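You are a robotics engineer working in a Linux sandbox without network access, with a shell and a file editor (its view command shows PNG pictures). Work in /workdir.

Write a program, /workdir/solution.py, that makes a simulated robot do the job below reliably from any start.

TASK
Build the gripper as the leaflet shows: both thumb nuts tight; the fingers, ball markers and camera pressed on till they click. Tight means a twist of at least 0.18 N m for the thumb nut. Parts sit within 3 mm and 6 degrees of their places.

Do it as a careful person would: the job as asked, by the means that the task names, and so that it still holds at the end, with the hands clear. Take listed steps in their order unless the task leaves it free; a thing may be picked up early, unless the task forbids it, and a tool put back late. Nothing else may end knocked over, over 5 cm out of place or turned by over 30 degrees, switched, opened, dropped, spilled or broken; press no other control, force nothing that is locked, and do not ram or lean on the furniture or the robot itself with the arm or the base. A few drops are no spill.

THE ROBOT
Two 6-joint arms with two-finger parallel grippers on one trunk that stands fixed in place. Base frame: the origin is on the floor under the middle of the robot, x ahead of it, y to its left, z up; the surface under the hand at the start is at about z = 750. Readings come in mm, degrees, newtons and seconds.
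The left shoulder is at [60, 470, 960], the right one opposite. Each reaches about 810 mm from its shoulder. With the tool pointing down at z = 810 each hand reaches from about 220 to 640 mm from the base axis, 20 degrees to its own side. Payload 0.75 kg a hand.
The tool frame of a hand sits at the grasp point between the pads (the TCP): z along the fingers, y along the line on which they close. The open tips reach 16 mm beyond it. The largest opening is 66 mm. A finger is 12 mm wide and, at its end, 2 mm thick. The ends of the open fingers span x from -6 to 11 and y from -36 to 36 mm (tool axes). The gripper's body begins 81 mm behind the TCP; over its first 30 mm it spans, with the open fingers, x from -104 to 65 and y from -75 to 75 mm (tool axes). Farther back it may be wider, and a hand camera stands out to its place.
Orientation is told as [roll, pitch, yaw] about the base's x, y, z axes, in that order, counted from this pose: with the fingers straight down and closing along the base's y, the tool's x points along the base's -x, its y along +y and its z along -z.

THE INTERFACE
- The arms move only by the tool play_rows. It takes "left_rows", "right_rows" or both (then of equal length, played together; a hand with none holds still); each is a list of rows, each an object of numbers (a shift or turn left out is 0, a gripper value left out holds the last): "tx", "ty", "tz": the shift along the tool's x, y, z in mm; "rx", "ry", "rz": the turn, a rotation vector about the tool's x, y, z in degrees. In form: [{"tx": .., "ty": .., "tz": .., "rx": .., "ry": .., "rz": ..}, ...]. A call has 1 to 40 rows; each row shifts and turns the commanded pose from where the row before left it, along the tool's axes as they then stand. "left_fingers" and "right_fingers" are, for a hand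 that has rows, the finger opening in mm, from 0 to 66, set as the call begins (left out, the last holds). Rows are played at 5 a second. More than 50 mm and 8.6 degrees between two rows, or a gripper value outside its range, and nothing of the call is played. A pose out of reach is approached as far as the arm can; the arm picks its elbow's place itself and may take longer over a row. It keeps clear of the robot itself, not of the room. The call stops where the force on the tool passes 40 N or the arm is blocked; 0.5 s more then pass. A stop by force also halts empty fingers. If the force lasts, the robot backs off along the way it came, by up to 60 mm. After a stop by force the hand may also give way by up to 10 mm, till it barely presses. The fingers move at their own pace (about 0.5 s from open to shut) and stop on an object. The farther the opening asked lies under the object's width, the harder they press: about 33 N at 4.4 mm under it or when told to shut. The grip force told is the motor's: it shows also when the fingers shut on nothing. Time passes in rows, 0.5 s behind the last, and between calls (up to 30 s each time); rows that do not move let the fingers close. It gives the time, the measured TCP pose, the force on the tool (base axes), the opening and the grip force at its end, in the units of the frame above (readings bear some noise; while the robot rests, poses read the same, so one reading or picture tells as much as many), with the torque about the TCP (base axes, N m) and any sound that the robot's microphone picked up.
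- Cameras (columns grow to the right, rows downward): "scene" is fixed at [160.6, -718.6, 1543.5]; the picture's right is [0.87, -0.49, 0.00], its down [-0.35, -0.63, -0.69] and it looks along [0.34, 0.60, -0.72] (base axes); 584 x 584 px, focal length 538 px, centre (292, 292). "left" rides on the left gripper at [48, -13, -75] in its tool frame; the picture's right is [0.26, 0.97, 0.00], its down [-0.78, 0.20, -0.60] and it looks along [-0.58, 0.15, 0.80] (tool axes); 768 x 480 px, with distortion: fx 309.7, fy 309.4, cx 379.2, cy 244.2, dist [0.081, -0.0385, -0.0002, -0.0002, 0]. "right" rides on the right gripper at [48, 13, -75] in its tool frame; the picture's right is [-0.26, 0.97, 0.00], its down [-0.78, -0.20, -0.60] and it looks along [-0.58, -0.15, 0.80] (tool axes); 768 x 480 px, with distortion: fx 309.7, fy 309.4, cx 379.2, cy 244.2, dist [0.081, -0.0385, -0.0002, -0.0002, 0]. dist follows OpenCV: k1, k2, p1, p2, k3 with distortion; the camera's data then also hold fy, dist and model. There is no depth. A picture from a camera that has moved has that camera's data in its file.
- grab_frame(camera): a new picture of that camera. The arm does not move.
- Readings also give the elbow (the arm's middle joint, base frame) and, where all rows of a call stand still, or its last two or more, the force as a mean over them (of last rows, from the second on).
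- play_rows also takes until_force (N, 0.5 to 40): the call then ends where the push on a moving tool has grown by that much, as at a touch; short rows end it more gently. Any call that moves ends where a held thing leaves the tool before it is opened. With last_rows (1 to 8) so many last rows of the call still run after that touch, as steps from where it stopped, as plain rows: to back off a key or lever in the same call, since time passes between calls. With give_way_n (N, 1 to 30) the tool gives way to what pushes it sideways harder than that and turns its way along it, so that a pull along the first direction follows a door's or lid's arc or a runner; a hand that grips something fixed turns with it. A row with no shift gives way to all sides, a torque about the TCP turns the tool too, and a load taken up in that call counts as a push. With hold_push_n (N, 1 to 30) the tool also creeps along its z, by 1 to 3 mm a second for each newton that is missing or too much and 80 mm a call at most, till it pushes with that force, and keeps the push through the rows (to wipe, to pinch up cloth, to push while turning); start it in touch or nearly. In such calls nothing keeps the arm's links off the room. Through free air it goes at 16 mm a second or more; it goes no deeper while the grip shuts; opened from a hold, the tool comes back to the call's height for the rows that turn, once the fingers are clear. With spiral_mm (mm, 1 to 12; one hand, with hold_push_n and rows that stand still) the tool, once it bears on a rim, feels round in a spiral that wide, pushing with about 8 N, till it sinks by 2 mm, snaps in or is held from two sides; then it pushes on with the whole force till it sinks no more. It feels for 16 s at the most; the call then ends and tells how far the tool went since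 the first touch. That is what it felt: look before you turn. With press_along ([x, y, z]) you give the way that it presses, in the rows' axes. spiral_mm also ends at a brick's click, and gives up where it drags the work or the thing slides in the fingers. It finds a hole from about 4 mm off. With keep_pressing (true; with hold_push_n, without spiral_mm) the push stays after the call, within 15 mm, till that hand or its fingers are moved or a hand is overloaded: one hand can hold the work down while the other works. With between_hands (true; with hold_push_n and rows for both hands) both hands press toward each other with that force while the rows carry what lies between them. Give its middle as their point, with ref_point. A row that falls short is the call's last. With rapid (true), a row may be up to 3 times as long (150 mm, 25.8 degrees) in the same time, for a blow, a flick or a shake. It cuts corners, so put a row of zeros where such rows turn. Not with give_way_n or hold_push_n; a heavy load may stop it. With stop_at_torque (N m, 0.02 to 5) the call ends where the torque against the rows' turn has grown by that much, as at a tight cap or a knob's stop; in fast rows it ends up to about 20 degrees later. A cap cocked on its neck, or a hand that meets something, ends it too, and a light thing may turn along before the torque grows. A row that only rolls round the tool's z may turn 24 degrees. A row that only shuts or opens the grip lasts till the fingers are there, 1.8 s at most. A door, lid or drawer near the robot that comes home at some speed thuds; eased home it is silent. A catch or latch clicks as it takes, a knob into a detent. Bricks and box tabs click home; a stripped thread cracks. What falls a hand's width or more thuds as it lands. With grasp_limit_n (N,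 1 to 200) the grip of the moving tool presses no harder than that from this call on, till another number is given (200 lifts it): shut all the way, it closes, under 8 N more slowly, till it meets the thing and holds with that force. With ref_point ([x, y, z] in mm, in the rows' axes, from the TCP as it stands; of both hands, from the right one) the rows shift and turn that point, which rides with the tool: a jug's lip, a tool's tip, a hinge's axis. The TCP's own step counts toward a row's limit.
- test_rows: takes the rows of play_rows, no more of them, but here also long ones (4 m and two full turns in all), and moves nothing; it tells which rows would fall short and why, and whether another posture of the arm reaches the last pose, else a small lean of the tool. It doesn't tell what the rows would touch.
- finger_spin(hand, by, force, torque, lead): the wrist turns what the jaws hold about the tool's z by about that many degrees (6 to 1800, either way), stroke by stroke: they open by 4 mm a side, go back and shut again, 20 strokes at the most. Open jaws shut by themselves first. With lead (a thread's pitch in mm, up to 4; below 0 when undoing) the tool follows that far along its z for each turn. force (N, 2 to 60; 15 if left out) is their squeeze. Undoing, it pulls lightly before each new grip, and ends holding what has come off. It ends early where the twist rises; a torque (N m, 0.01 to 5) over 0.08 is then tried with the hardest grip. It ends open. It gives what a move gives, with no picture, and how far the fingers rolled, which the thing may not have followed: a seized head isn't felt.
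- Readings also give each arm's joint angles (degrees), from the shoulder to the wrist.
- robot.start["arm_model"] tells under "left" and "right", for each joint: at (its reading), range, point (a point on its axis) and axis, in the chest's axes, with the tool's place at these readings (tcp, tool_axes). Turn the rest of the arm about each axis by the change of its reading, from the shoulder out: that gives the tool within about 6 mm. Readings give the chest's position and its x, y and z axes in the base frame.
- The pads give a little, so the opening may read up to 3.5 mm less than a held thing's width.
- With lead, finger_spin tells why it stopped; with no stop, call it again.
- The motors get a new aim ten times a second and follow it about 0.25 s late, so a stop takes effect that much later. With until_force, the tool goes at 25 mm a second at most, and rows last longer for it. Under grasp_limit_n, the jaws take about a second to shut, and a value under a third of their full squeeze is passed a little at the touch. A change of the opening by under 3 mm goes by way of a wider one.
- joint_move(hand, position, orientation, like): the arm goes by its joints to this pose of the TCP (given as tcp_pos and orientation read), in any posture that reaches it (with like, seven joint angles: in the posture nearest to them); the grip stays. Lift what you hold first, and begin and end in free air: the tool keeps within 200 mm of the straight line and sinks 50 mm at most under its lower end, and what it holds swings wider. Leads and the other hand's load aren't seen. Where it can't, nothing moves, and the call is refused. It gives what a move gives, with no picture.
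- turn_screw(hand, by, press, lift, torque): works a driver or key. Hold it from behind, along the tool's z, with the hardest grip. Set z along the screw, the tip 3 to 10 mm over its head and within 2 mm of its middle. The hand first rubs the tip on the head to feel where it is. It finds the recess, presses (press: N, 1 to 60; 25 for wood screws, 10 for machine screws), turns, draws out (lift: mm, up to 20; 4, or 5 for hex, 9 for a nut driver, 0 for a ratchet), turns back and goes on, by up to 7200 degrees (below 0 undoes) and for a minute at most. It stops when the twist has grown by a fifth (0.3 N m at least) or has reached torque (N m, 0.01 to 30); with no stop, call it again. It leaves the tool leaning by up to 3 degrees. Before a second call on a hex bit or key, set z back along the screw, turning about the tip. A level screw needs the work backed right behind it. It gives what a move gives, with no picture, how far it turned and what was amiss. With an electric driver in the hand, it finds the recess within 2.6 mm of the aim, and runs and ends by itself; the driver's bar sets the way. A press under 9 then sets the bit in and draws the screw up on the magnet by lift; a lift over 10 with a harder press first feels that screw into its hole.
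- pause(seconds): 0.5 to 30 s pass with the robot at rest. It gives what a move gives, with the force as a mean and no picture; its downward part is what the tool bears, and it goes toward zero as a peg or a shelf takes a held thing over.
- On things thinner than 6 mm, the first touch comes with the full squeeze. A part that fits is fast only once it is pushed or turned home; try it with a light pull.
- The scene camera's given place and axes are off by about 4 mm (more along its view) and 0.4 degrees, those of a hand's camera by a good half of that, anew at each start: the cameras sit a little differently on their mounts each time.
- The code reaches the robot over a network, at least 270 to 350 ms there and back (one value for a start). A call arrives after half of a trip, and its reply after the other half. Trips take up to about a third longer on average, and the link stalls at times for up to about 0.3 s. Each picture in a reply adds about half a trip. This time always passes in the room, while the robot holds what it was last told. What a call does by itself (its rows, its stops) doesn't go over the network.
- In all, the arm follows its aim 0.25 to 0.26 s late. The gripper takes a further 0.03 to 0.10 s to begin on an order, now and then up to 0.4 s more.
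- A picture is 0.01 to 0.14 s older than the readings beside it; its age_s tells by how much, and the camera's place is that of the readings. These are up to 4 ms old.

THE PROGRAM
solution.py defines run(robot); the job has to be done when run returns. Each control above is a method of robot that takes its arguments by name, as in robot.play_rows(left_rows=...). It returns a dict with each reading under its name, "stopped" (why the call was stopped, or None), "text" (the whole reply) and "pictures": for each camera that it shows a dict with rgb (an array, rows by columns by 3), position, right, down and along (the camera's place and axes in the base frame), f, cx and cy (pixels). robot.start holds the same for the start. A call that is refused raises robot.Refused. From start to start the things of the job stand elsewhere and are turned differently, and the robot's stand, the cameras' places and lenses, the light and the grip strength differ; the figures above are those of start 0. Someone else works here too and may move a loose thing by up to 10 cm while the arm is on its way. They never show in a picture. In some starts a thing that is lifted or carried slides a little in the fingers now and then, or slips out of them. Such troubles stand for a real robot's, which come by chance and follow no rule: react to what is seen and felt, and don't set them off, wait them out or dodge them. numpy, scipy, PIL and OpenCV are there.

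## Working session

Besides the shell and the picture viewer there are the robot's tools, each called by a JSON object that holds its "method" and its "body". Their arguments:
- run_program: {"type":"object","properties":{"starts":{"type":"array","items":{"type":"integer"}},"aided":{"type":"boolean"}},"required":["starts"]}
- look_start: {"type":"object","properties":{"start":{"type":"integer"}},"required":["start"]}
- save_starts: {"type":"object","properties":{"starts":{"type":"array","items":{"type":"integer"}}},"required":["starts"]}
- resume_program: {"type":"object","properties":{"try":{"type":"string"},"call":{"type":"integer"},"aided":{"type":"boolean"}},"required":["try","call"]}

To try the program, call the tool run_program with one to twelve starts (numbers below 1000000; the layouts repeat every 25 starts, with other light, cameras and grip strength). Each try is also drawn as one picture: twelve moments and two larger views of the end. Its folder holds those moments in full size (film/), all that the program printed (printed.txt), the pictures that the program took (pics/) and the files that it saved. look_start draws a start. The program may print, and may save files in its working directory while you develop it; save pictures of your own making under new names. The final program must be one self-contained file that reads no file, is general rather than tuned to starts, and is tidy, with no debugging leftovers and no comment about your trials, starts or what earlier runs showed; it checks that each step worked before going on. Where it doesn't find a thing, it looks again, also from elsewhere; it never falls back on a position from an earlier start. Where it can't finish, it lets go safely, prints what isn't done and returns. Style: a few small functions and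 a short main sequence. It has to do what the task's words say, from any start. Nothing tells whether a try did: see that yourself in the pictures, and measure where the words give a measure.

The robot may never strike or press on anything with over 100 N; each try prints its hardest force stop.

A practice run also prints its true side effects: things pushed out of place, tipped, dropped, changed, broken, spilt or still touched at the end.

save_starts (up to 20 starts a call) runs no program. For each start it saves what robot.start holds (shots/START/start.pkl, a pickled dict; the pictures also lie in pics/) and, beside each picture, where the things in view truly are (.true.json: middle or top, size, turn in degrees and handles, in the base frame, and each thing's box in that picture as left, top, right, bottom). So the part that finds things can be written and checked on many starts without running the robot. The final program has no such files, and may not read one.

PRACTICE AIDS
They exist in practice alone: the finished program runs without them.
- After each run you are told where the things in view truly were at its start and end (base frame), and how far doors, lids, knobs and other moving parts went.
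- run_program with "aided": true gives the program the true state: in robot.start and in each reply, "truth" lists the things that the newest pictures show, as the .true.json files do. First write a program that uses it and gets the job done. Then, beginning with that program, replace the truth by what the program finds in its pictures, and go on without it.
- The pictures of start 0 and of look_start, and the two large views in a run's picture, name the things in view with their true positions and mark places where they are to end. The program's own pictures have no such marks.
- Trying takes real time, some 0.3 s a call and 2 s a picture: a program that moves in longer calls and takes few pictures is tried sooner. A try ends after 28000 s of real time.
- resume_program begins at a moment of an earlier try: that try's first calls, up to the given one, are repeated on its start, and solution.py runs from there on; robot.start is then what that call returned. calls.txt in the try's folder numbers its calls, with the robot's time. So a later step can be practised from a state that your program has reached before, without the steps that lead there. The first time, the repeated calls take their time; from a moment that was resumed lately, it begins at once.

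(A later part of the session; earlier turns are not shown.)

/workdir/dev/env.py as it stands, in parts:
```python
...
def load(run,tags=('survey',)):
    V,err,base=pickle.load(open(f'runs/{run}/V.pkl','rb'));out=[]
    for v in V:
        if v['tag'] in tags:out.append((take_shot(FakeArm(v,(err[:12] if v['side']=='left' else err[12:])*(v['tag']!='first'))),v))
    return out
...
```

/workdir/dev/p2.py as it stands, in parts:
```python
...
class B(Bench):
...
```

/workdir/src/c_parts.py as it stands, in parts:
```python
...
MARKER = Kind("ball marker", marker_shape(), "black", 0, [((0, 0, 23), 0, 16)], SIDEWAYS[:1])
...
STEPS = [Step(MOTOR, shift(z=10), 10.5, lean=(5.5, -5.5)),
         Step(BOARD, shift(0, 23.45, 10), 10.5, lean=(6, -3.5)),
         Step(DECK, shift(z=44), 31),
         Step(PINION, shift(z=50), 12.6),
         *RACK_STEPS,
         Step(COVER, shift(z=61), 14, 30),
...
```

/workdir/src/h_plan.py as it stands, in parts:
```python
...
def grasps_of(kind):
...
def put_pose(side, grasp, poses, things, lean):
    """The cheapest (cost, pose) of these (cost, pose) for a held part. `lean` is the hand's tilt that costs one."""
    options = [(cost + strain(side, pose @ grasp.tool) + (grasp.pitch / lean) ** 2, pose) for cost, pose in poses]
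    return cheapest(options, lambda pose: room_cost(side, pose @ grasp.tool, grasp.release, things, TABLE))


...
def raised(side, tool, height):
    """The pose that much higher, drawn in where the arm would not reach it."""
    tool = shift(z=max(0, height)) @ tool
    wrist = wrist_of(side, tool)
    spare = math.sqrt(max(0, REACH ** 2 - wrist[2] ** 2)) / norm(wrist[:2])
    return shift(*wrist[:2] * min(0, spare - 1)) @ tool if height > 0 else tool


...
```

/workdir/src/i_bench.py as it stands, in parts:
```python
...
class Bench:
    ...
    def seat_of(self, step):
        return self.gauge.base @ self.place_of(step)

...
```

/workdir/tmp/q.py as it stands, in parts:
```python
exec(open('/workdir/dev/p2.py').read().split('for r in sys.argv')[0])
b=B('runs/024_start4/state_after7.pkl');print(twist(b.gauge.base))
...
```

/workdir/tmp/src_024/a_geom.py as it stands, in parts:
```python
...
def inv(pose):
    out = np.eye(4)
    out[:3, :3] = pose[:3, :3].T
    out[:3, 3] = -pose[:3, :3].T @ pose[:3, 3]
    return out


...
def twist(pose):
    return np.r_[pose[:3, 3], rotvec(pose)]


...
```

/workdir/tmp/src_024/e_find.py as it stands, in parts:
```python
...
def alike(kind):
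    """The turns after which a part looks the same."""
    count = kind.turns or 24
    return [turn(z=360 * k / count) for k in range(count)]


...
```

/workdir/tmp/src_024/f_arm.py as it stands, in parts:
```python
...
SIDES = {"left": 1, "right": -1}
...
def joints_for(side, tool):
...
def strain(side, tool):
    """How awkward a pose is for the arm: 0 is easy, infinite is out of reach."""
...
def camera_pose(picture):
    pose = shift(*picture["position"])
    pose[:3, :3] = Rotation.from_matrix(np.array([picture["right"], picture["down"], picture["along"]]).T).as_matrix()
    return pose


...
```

```bash
cd /workdir; grep -n "^42[0-9]|\|^43[0-9]|\|^44[0-9]|\|^45[0-2]|" runs/025_start122/log.txt | grep -v " loose" | cut -c1-420; python - <<'E'
import pickle
d=pickle.load(open('/workdir/shots/0/start.pkl','rb'))
for s in ('left','right'):print([j['range'] for j in d['arm_model'][s]['joints']] if 'joints' in d['arm_model'][s] else d['arm_model'][s])
E
```

```text
415:420|1031   tighten 117 0.28 0.07 23.8 [ 297.89 -101.67  839.26]
416:421|1033   tighten 121 0.26 0.07 23.8 [ 297.88 -101.67  839.26]
417:425|1038   base right 0.76 [-0.24 -0.68 -0.19 -0.07  0.25 -0.4 ] 1.8
418:425|1038   seat thumb nut 0.83 [-0.19 -0.48  0.43  0.48 -0.15 -0.01] TRUE [-0.1  0.4  0.5] yaw 0 tilt 0
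419:425|1038 SAVED after7 cpu 76
420:425|1038 ===== 8 thumb nut wall 1392
421:425|1038 plans [(np.float64(9.7), None, 'right', 30, 25, 45, [609.0, -111.0, 759.0], np.True_)]
422:427|1044   refit thumb nut [np.float64(0.0), np.float64(0.77)] [ -19.77  -21.88   12.98   26.86 -112.66 -112.55] False off 9
423:427|1044 TROUBLE thumb nut it lies otherwise than it seemed
424:427|1044 plans [(np.float64(20.1), None, 'right', -50, 25, 45, [586.0, -127.0, 765.0], np.False_)]
425:430|1071   refit thumb nut [np.float64(0.79)] [ 0.14  0.34  1.2   0.43  0.2  -0.72] False off 8
426:432|1075    creep 5.44 [-5.54 -1.95 -0.7   0.28 -0.4  -0.17]
427:433|1078    creep 1.11 [-1.03  0.34 -0.47 -0.14  0.04 -0.16]
428:434|1078   refit thumb nut [np.float64(0.63), np.float64(0.63)] [-0.11  0.21  0.15 -0.24 -0.19 -0.83] False off 8
429:436|1083   at grasp [0.69 0.17 0.46 0.01 0.06 0.52] gap 23.4 25
430:438|1085   load thumb nut [0.28, 0.29, 0.68] [ -0.91   1.2    2.97 -28.36   2.43   8.05] gap 23.4
431:440|1096    > play_rows None right hand out of reach, approached as far as the arm can: row 2 (row 2: joint 6 at its end (1 is at the shoulder); short by 15.0 mm and 1.0 degrees)
432:440|1096 travel stopped clock: 1095.7
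442:444|1114   load thumb nut [0.54, 0.66] [  8.64   0.51 -14.01  -0.43   0.25  -0.68] gap 23.4
443:445|1117    creep 5.31 [ 1.2   5.7  -1.21  0.12  0.29 -1.47]
444:446|1120    creep 0.26 [-0.26  0.17 -0.03  0.05 -0.17 -1.21]
445:447|1122   put [-2.37  0.46  1.16  0.54  1.4   0.79]
446:449|1126 plans [(np.float64(2.6), 8, 'right', 0, 25, 45, [322.0, -243.0, 757.0], np.True_)]
447:450|1128    > play_rows None right hand out of reach, approached as far as the arm can: row 1 (row 1: joint 6 at its end (1 is at the shoulder); short by 12.0 mm and 1.0 degrees)
448:450|1128 travel stopped clock: 1127.5
458:452|1139    > play_rows None right hand out of reach, approached as far as the arm can: row 31 (row 31: joint 4 at its end (1 is at the shoulder); short by 4.0 mm and 5.0 degrees)
459:452|1139 travel stopped clock: 1139.2
{'at': [55.56, 33.72, 0.0, 58.56, 0.03, 89.13, 55.12], 'range': [[-175.0, 175.0], [-104.0, 70.0], [0.0, 0.0], [2.0, 178.0], [-175.0, 175.0], [-105.0, 126.0], [-175.0, 175.0]], 'point': [[60.0, 470.0, -48.1], [60.0, 470.0, 0.0], [60.0, 470.0, 0.0], [182.2, 291.8, 216.5], [295.2, 127.0, 208.5], [351.7, 44.6, 204.5], [350.2, 46.7, 99.8]], 'axis': [[0.0, 0.0, -1.0], [0.8247, 0.5655, 0.0], [0.0, 0.0, 0.0], [0.8247, 0.5655, 0.0], [-0.5651, 0.8241, 0.0399], [0.8247, 0.5656, -0.0005], [0.0144, -0.0201, 0.9997]], 'slides': [False, False, False, False, False, False, False], 'tcp': [348.9, 48.6, 4.8], 'tool_axes': [[-0.9999, 0.0067, 0.0137], [0.007, 0.9998, 0.02], [-0.0136, 0.0201, -0.9997]]}
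{'at': [49.96, 5.53, 0.0, 79.63, -0.01, 95.94, 49.76], 'range': [[-175.0, 175.0], [-104.0, 70.0], [0.0, 0.0], [2.0, 178.0], [-175.0, 175.0], [-105.0, 126.0], [-175.0, 175.0]], 'point': [[60.0, -470.0, -48.0], [60.0, -470.0, 0.0], [60.0, -470.0, 0.0], [116.7, -402.5, 292.9], [244.9, -249.9, 309.8], [309.0, -173.6, 318.2], [307.7, -175.2, 213.5]], 'axis': [[0.0, 0.0, 1.0], [-0.7656, 0.6433, 0.0], [0.0, 0.0, 0.0], [-0.7656, 0.6433, 0.0], [0.641, 0.7629, 0.0845], [-0.7656, 0.6433, -0.0001], [-0.0121, -0.0147, -0.9998]], 'slides': [False, False, False, False, False, False, False], 'tcp': [306.7, -176.6, 118.5], 'tool_axes': [[-0.9999, -0.0026, 0.0114], [-0.0027, 0.9999, -0.0146], [-0.0114, -0.0147, -0.9998]]}
```

```bash
cd /workdir; cat dev/env.py; cat dev/dry.py; ls runs/025_start122/k | sed -n '/^043[0-9]/p;/^044/p;/^045[0-5]/p' | grep pkl; cat > tmp/j.py <<'E'
exec(open('/workdir/dev/env.py').read())
st=pickle.load(open('runs/025_start122/state_after7.pkl','rb'));m=st['arms']['right']['mount']
for c in (434,438,444,455):
    d=pickle.load(open(sorted(glob.glob(f'runs/025_start122/k/{c:04d}_*.pkl'))[0],'rb'))
    tool=camera_pose(d['pic'])@inv(m)
    print(c,tool[:3,3],tool[:3,2])
    for h in (0,30,60,100,150):print('   ',h,joints_for('right',raised('right',tool,h)),strain('right',raised('right',tool,h)))
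E
python tmp/j.py
```

```text
import os,sys,pickle,json,glob,time
os.chdir('/workdir')
for f in sorted(glob.glob('src/*.py')):exec(compile(open(f).read(),f,'exec'))
log=lambda *a:None
keep=log
np.set_printoptions(precision=2,suppress=True,linewidth=170)
NAMES={'gripper base':BASE,'stepper motor':MOTOR,'driver board':BOARD,'guide deck':DECK,'brass pinion':PINION,'toothed rack':RACK,'slotted cover':COVER,'thumb nut':NUT,'gripper finger':FINGER,'ball marker':MARKER,'wrist camera':CAMERA}
def true_pose(t):
    k=NAMES[t['name']];return shift(*t['centre'])@turn(z=t['yaw']+180*(k in(FINGER,RACK)))@shift(*-k.shape.middle+(0,1.35*(k is RACK),0))
class FakeArm(Arm):
    def __init__(s,v,err):
        s.side,s.raw,s.mount,s.gap,s.errors=v['side'],v['raw'],v['mount'],v['gap'],err;s.robot=s;s.v=v;s.white=v.get('white')
    def grab_frame(s,camera):return {'pictures':{camera:s.v['pic']}}
def load(run,tags=('survey',)):
    V,err,base=pickle.load(open(f'runs/{run}/V.pkl','rb'));out=[]
    for v in V:
        if v['tag'] in tags:out.append((take_shot(FakeArm(v,(err[:12] if v['side']=='left' else err[12:])*(v['tag']!='first'))),v))
    return out
def show(shot,gam=.7):return (255*(shot.rgb/255)**gam).astype('uint8')[...,::-1].copy()
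def draw(shot,items,n=400,crop=True,focus=None):
    im=show(shot);L=[outline(shot,s,p,[(a,b) for a,b in items if b is not p])[1] for s,p in items];px=np.concatenate(L)
    f=px if focus is None or not len(L[focus]) else L[focus]
    if not len(f):f=np.array([[100,0],[668,480.]])
    lo,hi=f.min(0),f.max(0);c=(lo+hi)/2;h=(hi-lo).max()/2+15;k=n/(2*h)
    M=np.array([[k,0,n/2-k*c[0]],[0,k,n/2-k*c[1]]])
    im=cv2.warpAffine(im,M,(n,n),flags=cv2.INTER_CUBIC)
    for u in px@M[:,:2].T+M[:,2]:cv2.circle(im,tuple(np.round(u*16).astype(int)),14,(0,255,0),-1,cv2.LINE_AA,4)
    return im
def grid(L,cols):
    L=L+[L[0]*0]*(-len(L)%cols)
    return np.vstack([np.hstack(L[i:i+cols]) for i in range(0,len(L),cols)])
def ortho(shot,P,xs,ys,res):
    X,Y=np.meshgrid(np.arange(*xs,res),np.arange(*ys,res));pts=apply(inv(shot.pose)@P,np.stack([X,Y,0*X],-1));px=shot.pixels(pts)
    return cv2.remap(show(shot),px.astype('f4'),None,cv2.INTER_LINEAR),shot.sees(px)&(pts[...,2]>20),pts[...,2]

KINDS={k.name:k for k in (*PARTS,BASE,LEAFLET)}
def kept(f):
    d=pickle.load(open(f,'rb'));d['pic']['rgb']=cv2.imread(f[:f.rindex('/')+5]+'.jpg')[...,::-1].copy();sh=Shot(d['pic'],d['pose'],d['white'])
    sh.free=np.unpackbits(d['free']).astype(bool).reshape(480,768);d['items']=[(KINDS[n].shape,p) for n,p in d['items']];return sh,d
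# kinematic dry run: no pictures, ideal world
exec(open('/workdir/dev/env.py').read())
V=int(os.environ.get('V',0));T=[0]
log=lambda *a:print(f'{T[0]:.0f}',*a) if V or a[0] in('TROUBLE',) else 0
truth_of=error_of=lambda *a:''
class Fake:
    class Refused(Exception):pass
    def __init__(s,d):
        s.cmd={k:np.array(v['command']) for k,v in d['arms'].items()};s.q={k:v-SAG for k,v in s.cmd.items()};s.gap={k:66. for k in SIDES};s.b=None;s.turned=0;s.start=s.reply()
    def reply(s,stopped=None,text=''):
        r=dict(stopped=stopped,text=text)
        for k in SIDES:
            P=tool_at(k,s.q[k]);r[k+'_tcp_pos']=P[:3,3];r[k+'_orientation']=Rotation.from_matrix((P@DOWN)[:3,:3]).as_euler('xyz',degrees=True)
            r[k+'_finger_gap']=s.gap[k];r[k+'_force']=[0,0,0];r[k+'_ft_torque']=[0,0,0.12+0.0125*max(0,s.turned-2160)]
        return r
    def play_rows(s,**o):
        k='left' if 'left_rows' in o else 'right';rows=o[k+'_rows'];assert 0<len(rows)<=40;P=tool_at(k,s.cmd[k]);stop=None;text=''
        if k+'_fingers' in o:s.gap[k]=o[k+'_fingers'] or s.width
        for r in rows:
            t=[r[n] for n in('tx','ty','tz','rx','ry','rz')];assert norm(t[:3])<50 and (norm(t[3:])<8.6 or norm(t[:5])==0 and abs(t[5])<=24),t
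            P=P@untwist(t);T[0]+=.2;c=joints_for(k,P)-SAG;s.q[k]=np.clip(s.q[k],c-FRICTION,c+FRICTION)
            if s.step is not None and s.step.finish=='screw' and s.b.arms[k].load is None and s.gap[k]<26:
                s.turned+=t[5]
                if s.turned>2185 and 'stop_at_torque' in o:stop='torque';break
        T[0]+=1;s.cmd[k]=joints_for(k,P);a=s.b.arms[k]
        if a.load is not None and a.load.kind in(FINGER,MARKER,CAMERA) and s.step is not None:
            if norm((inv(s.b.gauge.base@s.b.place_of(s.step))@tool_at(k,s.q[k]+a.errors[:6])@a.load.pose)[:3,3])<2:text='heard: snap'
        return s.reply(stop,text)
    def joint_move(s,hand,position,orientation,like):s.cmd[hand]=np.delete(like,2);s.q[hand]=s.cmd[hand]-SAG;T[0]+=3;return s.reply()
def take_shot(arm):T[0]+=.6;return 1
measure_load=lambda *a,**k:True
measure_base=lambda b,*a,**k:b.gauge.base
settle_base=lambda *a:True
def refit(b,s,t):t.sure=True;return True
fit_in_place=lambda *a:(.9,np.eye(4))
notice=lambda *a:0
in_sight=lambda *a:True
_grip=grip
def grip(b,p):b.robot.width=p.grasp.width;b.robot.turned=0;_grip(b,p)
_choose=choose
def choose(b,k):p,s=_choose(b,k);b.robot.step=s;return p,s
for path in sys.argv[1:]:
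    d=pickle.load(open(path,'rb'));R=Fake(d);R.step=None;b=R.b=Bench.__new__(Bench);b.robot=R;b.gauge=Gauge();b.gauge.__dict__.update(d['gauge']);th=lambda t:t and Thing(KINDS[t[0]],t[1],t[2])
    b.leaflet=th(d['leaflet']);b.loose=[th(t) for t in d['loose']];b.built={};b.lost_at=None;b.moves=0;b.base_lost=False;b.arms={};T[0]=0
    for s,v in d['arms'].items():
        a=Arm.__new__(Arm);a.robot,a.side,a.errors=R,s,b.gauge.errors[b.gauge.share(s)];a.clicked=False;a.origin=None;a.__dict__.update(v);a.sag=SAG;a.note(R.start);b.arms[s]=a
    try:
        persist(b,'base',lambda a:bring_base_near(b,a));print(round(T[0]),end=' ')
        for s in STEPS:persist(b,s.kind.name,lambda _:build(b,s.kind));print(s.kind.name,round(T[0]),end=' | ',flush=True)
    except Trouble as e:print(e)
    finish(b);print('cpu',time.process_time())
0430_0195_refit.pkl
0434_0196_refit.pkl
0438_0197_load.pkl
0444_0198_load.pkl
0455_0199_refit.pkl
434 [554.5  -99.48 795.14] [ 0.66 -0.26 -0.7 ]
    0 [ 49.38  58.28  57.74 -51.83  58.66 -62.39] 0.3316037599004293
    30 [ 49.38  55.07  57.99 -50.47  60.52 -65.07] 0.3144832091345812
    60 [ 49.38  52.24  57.46 -49.09  62.69 -67.98] 0.29746445220942574
    100 [ 49.38  49.13  55.51 -47.27  66.07 -72.17] 0.2781424755246509
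    150 [ 49.38  46.46  50.81 -45.19  71.16 -77.87] 0.4141296392247367
438 [ 569.43 -107.73  817.78] [ 0.67 -0.25 -0.7 ]
    0 [ 47.71  56.43  56.95 -51.16  58.78 -64.47] 0.323080663142993
    30 [ 47.71  53.51  56.63 -49.7   60.84 -67.36] 0.30498736585879954
    60 [ 47.71  51.01  55.51 -48.25  63.22 -70.46] 0.28964484214425135
    100 [ 47.71  48.38  52.67 -46.38  66.92 -74.89] 0.3365601133857411
    150 [ 47.71  46.53  46.52 -44.28  72.56 -80.95] 0.7232657339561518
444 [ 318.53 -253.99  791.68] [-0.43  0.74 -0.52]
    0 [ 11.32  35.97 119.    59.63  69.16 175.25] inf
    30 [ 11.32  30.7  119.96  58.3   71.37 179.17] inf
    60 [  11.32   25.64  120.34   57.07   73.88 -176.69] inf
    100 [  11.32   19.35  119.92   55.64   77.61 -170.92] inf
    150 [  11.32   12.41  117.92   54.37   82.73 -163.49] 1.7449979638640034
455 [ 319.21 -241.65  837.86] [ 0.02 -0.04 -1.  ]
    0 [ 42.71  12.96 119.26  -3.08  48.44  -2.61] 0.0011699055027992564
    30 [ 42.71   9.22 117.45  -2.85  53.98  -2.98] 0.0010011380977027152
    60 [ 42.71   5.98 115.07  -2.67  59.59  -3.3 ] 0.0008804414529811194
    100 [ 42.71   2.47 111.05  -2.5   67.11  -3.68] 0.0007715230408902873
    150 [ 42.71  -0.57 104.69  -2.37  76.51  -4.1 ] 0.0006924578056043462
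```

```bash
cd /workdir; ls shots | wc -l; python - <<'E'
import json,glob,os,pickle
for d in sorted(glob.glob('/workdir/shots/*'),key=lambda s:int(s.split('/')[-1])):
    out=set()
    for f in glob.glob(d+'/**/*.true.json',recursive=True):
        J=json.load(open(f));J=J if isinstance(J,list) else J.get('things',J)
        for t in J:
            if isinstance(t,dict) and (t.get('tilt') or 0)>8 and 'leaf' not in t['name']:out.add((t['name'],t['tilt'],tuple(t['centre'])))
    print(d.split('/')[-1],out)
for r in sorted(glob.glob('/workdir/runs/02[345]_*')):
    out={}
    for f in sorted(glob.glob(r+'/k/00[0-9]*.pkl')):
        for t in pickle.load(open(f,'rb'))['truth'] or []:
            if (t.get('tilt') or 0)>8 and 'leaf' not in t['name']:out[t['name'],t['tilt']//5]=t['centre']
    if out:print(r.split('/')[-1],out)
E
cat dev/p2.py
```

```text
25
0 set()
1 set()
2 {('toothed rack', 92, (690.0, -228.0, 756.0))}
3 set()
4 set()
5 set()
6 set()
7 {('guide deck', 15, (383.0, 443.0, 765.0))}
8 set()
9 set()
10 set()
11 set()
12 set()
13 set()
14 set()
15 set()
16 set()
17 set()
18 set()
19 set()
20 set()
21 {('guide deck', 19, (646.0, 312.0, 767.0))}
22 set()
23 set()
24 set()
024_start21 {('guide deck', 3): [646.0, 312.0, 767.0]}
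025_start102 {('toothed rack', 18): [690.0, -228.0, 756.0]}
025_start107 {('guide deck', 3): [383.0, 443.0, 765.0]}
exec(open('/workdir/dev/env.py').read())
OUT=[]
log=lambda *a:OUT.append(a[1]) if a[0]=='plans' else 0
locate=lambda b,k:b.likeliest(k)
class B(Bench):
        d=pickle.load(open(path,'rb'));s.gauge=Gauge();s.gauge.__dict__.update(d['gauge']);th=lambda t:t and Thing(KINDS[t[0]],t[1],t[2])
        s.leaflet=th(d['leaflet']);s.loose=[th(t) for t in d['loose']];s.lost_at=None;s.moves=0;s.built={STEPS[i]:p for i,p in d['built']}
        s.arms={k:type('A',(),dict(side=k)) for k in SIDES}
for r in sys.argv[1:]:
    b=B(r);base=Thing(BASE,b.gauge.base);t0=time.time()
    path=plan_slide(base.pose,b.things(base),0);print(r,end=' ')
    if path:
        p=plan_carry(base,[(0,path[-1])],b.things(base),30,40,path[::2]);print(p and(p.side,p.grasp.pitch,round(p.cost,1)),twist(path[-1])[[0,1,5]].round(),end=': ');b.gauge.base=path[-1]
    for s in STEPS[len(b.built):]:
        t0=time.time();print(s.kind.name[-6:],end=' ')
        for _ in range(4):
            try:p,d=choose(b,s.kind)
            except Trouble:print('NONE',[t.middle.round().tolist() for t in locate(b,s.kind)],end='');b.built[b.open_steps(s.kind)[0]]=b.place_of(s);break
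            b.loose.remove(p.thing);print(f"{p.side[0]}{p.grasp.pitch}/{p.cost:.0f}{'' if d else '>%d,%d '%tuple(p.goal[:2,3])}",end='')
            if d:b.built[d]=inv(b.gauge.base)@p.goal;b.moves=0;break
            b.loose.append(Thing(s.kind,p.goal,.9));b.moves+=1
        print(f' ({time.time()-t0:.0f}s)' if time.time()-t0>4 else '',end=' | ')
    print(flush=True)
```

```bash
cd /workdir; cat dev/r1.py dev/ed.py; cat > tmp/mk.py <<'E'
exec(open('/workdir/dev/p2.py').read().split('for r in sys.argv')[0])
for r in sorted(glob.glob('runs/025_*/state_after10.pkl')):
    b=B(r);print(r[5:17],twist(b.gauge.base)[[0,1,5]].round(),end=' ')
    if len(b.built)<11:print('skip');continue
    things=b.things()
    for s in STEPS[11:13]:
        seats=[(0,b.seat_of(s)@same) for same in alike(MARKER)]
        for side in SIDES:
            o={}
            for g in grasps_of(MARKER):
                if abs(g.pitch)<=30:o[g.pitch]=min(o.get(g.pitch,99),put_pose(side,g,seats,things,12)[0]+g.cost)
            print(side[0],' '.join(f'{min(v,99):.0f}' for k,v in sorted(o.items())),end=' | ')
    print()
E
python tmp/mk.py
```

```text
exec(open('/workdir/dev/env.py').read())
import random,re
part=int(sys.argv[1]);out=[]
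def members_at(run,call):
    S=[pickle.load(open(g,'rb')) for g in glob.glob(run+'/state_*.pkl')];S=max([s for s in S if s['calls']<=call],key=lambda s:s['calls']);return {STEPS[i]:p for i,p in S['built']}
fs=[]
for run in sorted(glob.glob('runs/025_*')):
    try:c0=pickle.load(open(run+'/state_after6.pkl','rb'))['calls'];c1=pickle.load(open(run+'/state_after10.pkl','rb'))['calls'] if os.path.exists(run+'/state_after10.pkl') else 9999
    except FileNotFoundError:continue
    g={}
    for f in sorted(glob.glob(run+'/k/*_base.pkl')):
        c=int(f.split('/')[-1][:4])
        if c0<c<c1:g[c]=f
    seats={int(f.split('/')[-1][:4]) for f in glob.glob(run+'/k/*_seat.pkl')}
    L=[f for c,f in g.items() if c not in seats];random.seed(1);random.shuffle(L)
    fs+=[f for c,f in g.items() if c in seats]+L[:10]
for f in fs[part::2]:
    sh,d=kept(f);T=d['truth'];B=[t for t in T if t['name']=='gripper base'];base=d['items'][0][1]
    if not B:continue
    TB=true_pose(B[0])
    for host in RACK_STEPS:
        tr=[(inv(TB@host.place)@true_pose(t)) for t in T if 'rack' in t['name']];tr=[p for p in tr if norm(p[:3,3])<16 and p[0,0]>.9]
        if not tr:continue
        nominal=base@host.place;peg=apply(nominal,(-20+tr[0][0,3],0,41))
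        if any(s is FINGER.shape and norm((p[:3,3]-peg)[:2])<8 and p[2,3]<peg[2] for s,p in d['items']):continue
        others=[(s,p) for s,p in d['items'] if not(s is RACK.shape and norm((p-nominal)[:3,3])<17)]
        n=len(outline(sh,RACK.shape,nominal@shift(tr[0][0,3]),others)[0]);px=sh.pixels(apply(inv(sh.pose),peg))
        if n<25 or not sh.sees(px) or any(s.hides(apply(inv(p),[peg]),apply(inv(p),sh.pose[:3,3]))[0] for s,p in others):continue
        eye=apply(inv(nominal),sh.pose[:3,3])-(-20,0,41)
        prior=belief(nominal,12,.7,.4,1.2,.3,.7);t0=time.time()
        fits=[refine(sh,[(RACK.shape,np.eye(4))],nominal@shift(x),prior,others,(3,2)) for x in range(-14,15,2)]
        fits=sorted(((m-.002*surprise(p,prior),apply(inv(nominal)@p,(-20,0,30))-(-20,0,30)) for p,m,_ in fits),key=lambda a:-a[0]);m,o=fits[0]
        sec=next((a for a,b in fits if abs(b[0]-o[0])>1.5),0)
        out.append((f[9:-15],RACK_STEPS.index(host),*eye,n,m,sec,o[0]-tr[0][0,3],o[1],time.time()-t0))
pickle.dump(out,open(f'tmp/r1_{part}.pkl','wb'))
def sub(f,a,b):
    f='/workdir/src/'+f if '/' not in f else f
    s=open(f).read();assert s.count(a)==1,(f,s.count(a),a);open(f,'w').write(s.replace(a,b))
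def fn(f,name,new):
    """replace a top-level def/class by new text"""
    import re
    f='/workdir/src/'+f;s=open(f).read();m=re.search(r'^(@[^\n]*\n)?(def|class) '+name+r'\b.*?(?=^\S|\Z)',s,re.S|re.M) if 0 else None
    L=s.splitlines(True);i=[k for k,l in enumerate(L) if re.match(r'(def|class) '+name+r'\b',l)];assert len(i)==1,(name,i);i=i[0];j=i+1
    while j<len(L) and (not L[j].strip() or L[j][0] in ' )'):j+=1
    if L[i-1].startswith('@'):i-=1
    new=new.strip('\n');open(f,'w').write(''.join(L[:i])+(new+'\n'+('\n\n' if j<len(L) else '') if new else '')+''.join(L[j:]))
025_start100 [277. -33.  91.] l 99 99 5 99 99 99 99 | r 99 99 4 99 99 99 99 | l 99 99 3 99 99 99 99 | r 99 99 3 99 99 99 99 | 
025_start102 [295. -47.  89.] skip
025_start107 [288. -28. -89.] skip
025_start111 [294. -45. -91.] l 7 4 3 99 99 3 7 | r 7 4 4 99 99 5 7 | l 99 99 99 99 99 99 99 | r 6 3 2 99 7 9 6 | 
025_start112 [294. -20. -88.] l 7 3 4 99 99 3 7 | r 8 9 99 99 99 8 99 | l 12 12 99 99 99 12 11 | r 6 3 2 99 7 10 6 | 
025_start115 [293. -44. -92.] l 7 4 3 99 99 4 7 | r 7 4 3 99 99 4 7 | l 99 99 99 99 99 99 99 | r 6 3 2 99 8 8 6 | 
025_start117 [296. -51.  88.] l 99 5 5 99 99 7 99 | r 99 4 3 99 99 6 99 | l 99 3 2 99 7 14 99 | r 99 3 2 99 7 14 99 | 
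025_start119 [278. -31.  91.] l 99 99 3 99 99 99 99 | r 99 99 3 99 99 99 99 | l 99 99 3 99 99 99 99 | r 99 99 3 99 99 99 99 | 
025_start120 [274. -30. -89.] l 6 3 3 99 99 3 6 | r 7 4 4 99 99 5 7 | l 12 12 99 99 99 11 12 | r 6 3 2 99 7 10 6 | 
025_start122 [297. -27. -88.] l 7 3 2 99 99 3 7 | r 8 9 6 99 99 7 9 | l 12 99 99 99 99 99 11 | r 6 3 2 99 7 9 6 | 
025_start123 [293. -23. -88.] l 7 3 3 99 99 3 7 | r 8 10 8 99 99 8 8 | l 12 12 99 99 99 12 11 | r 6 3 2 99 8 8 6 | 
```

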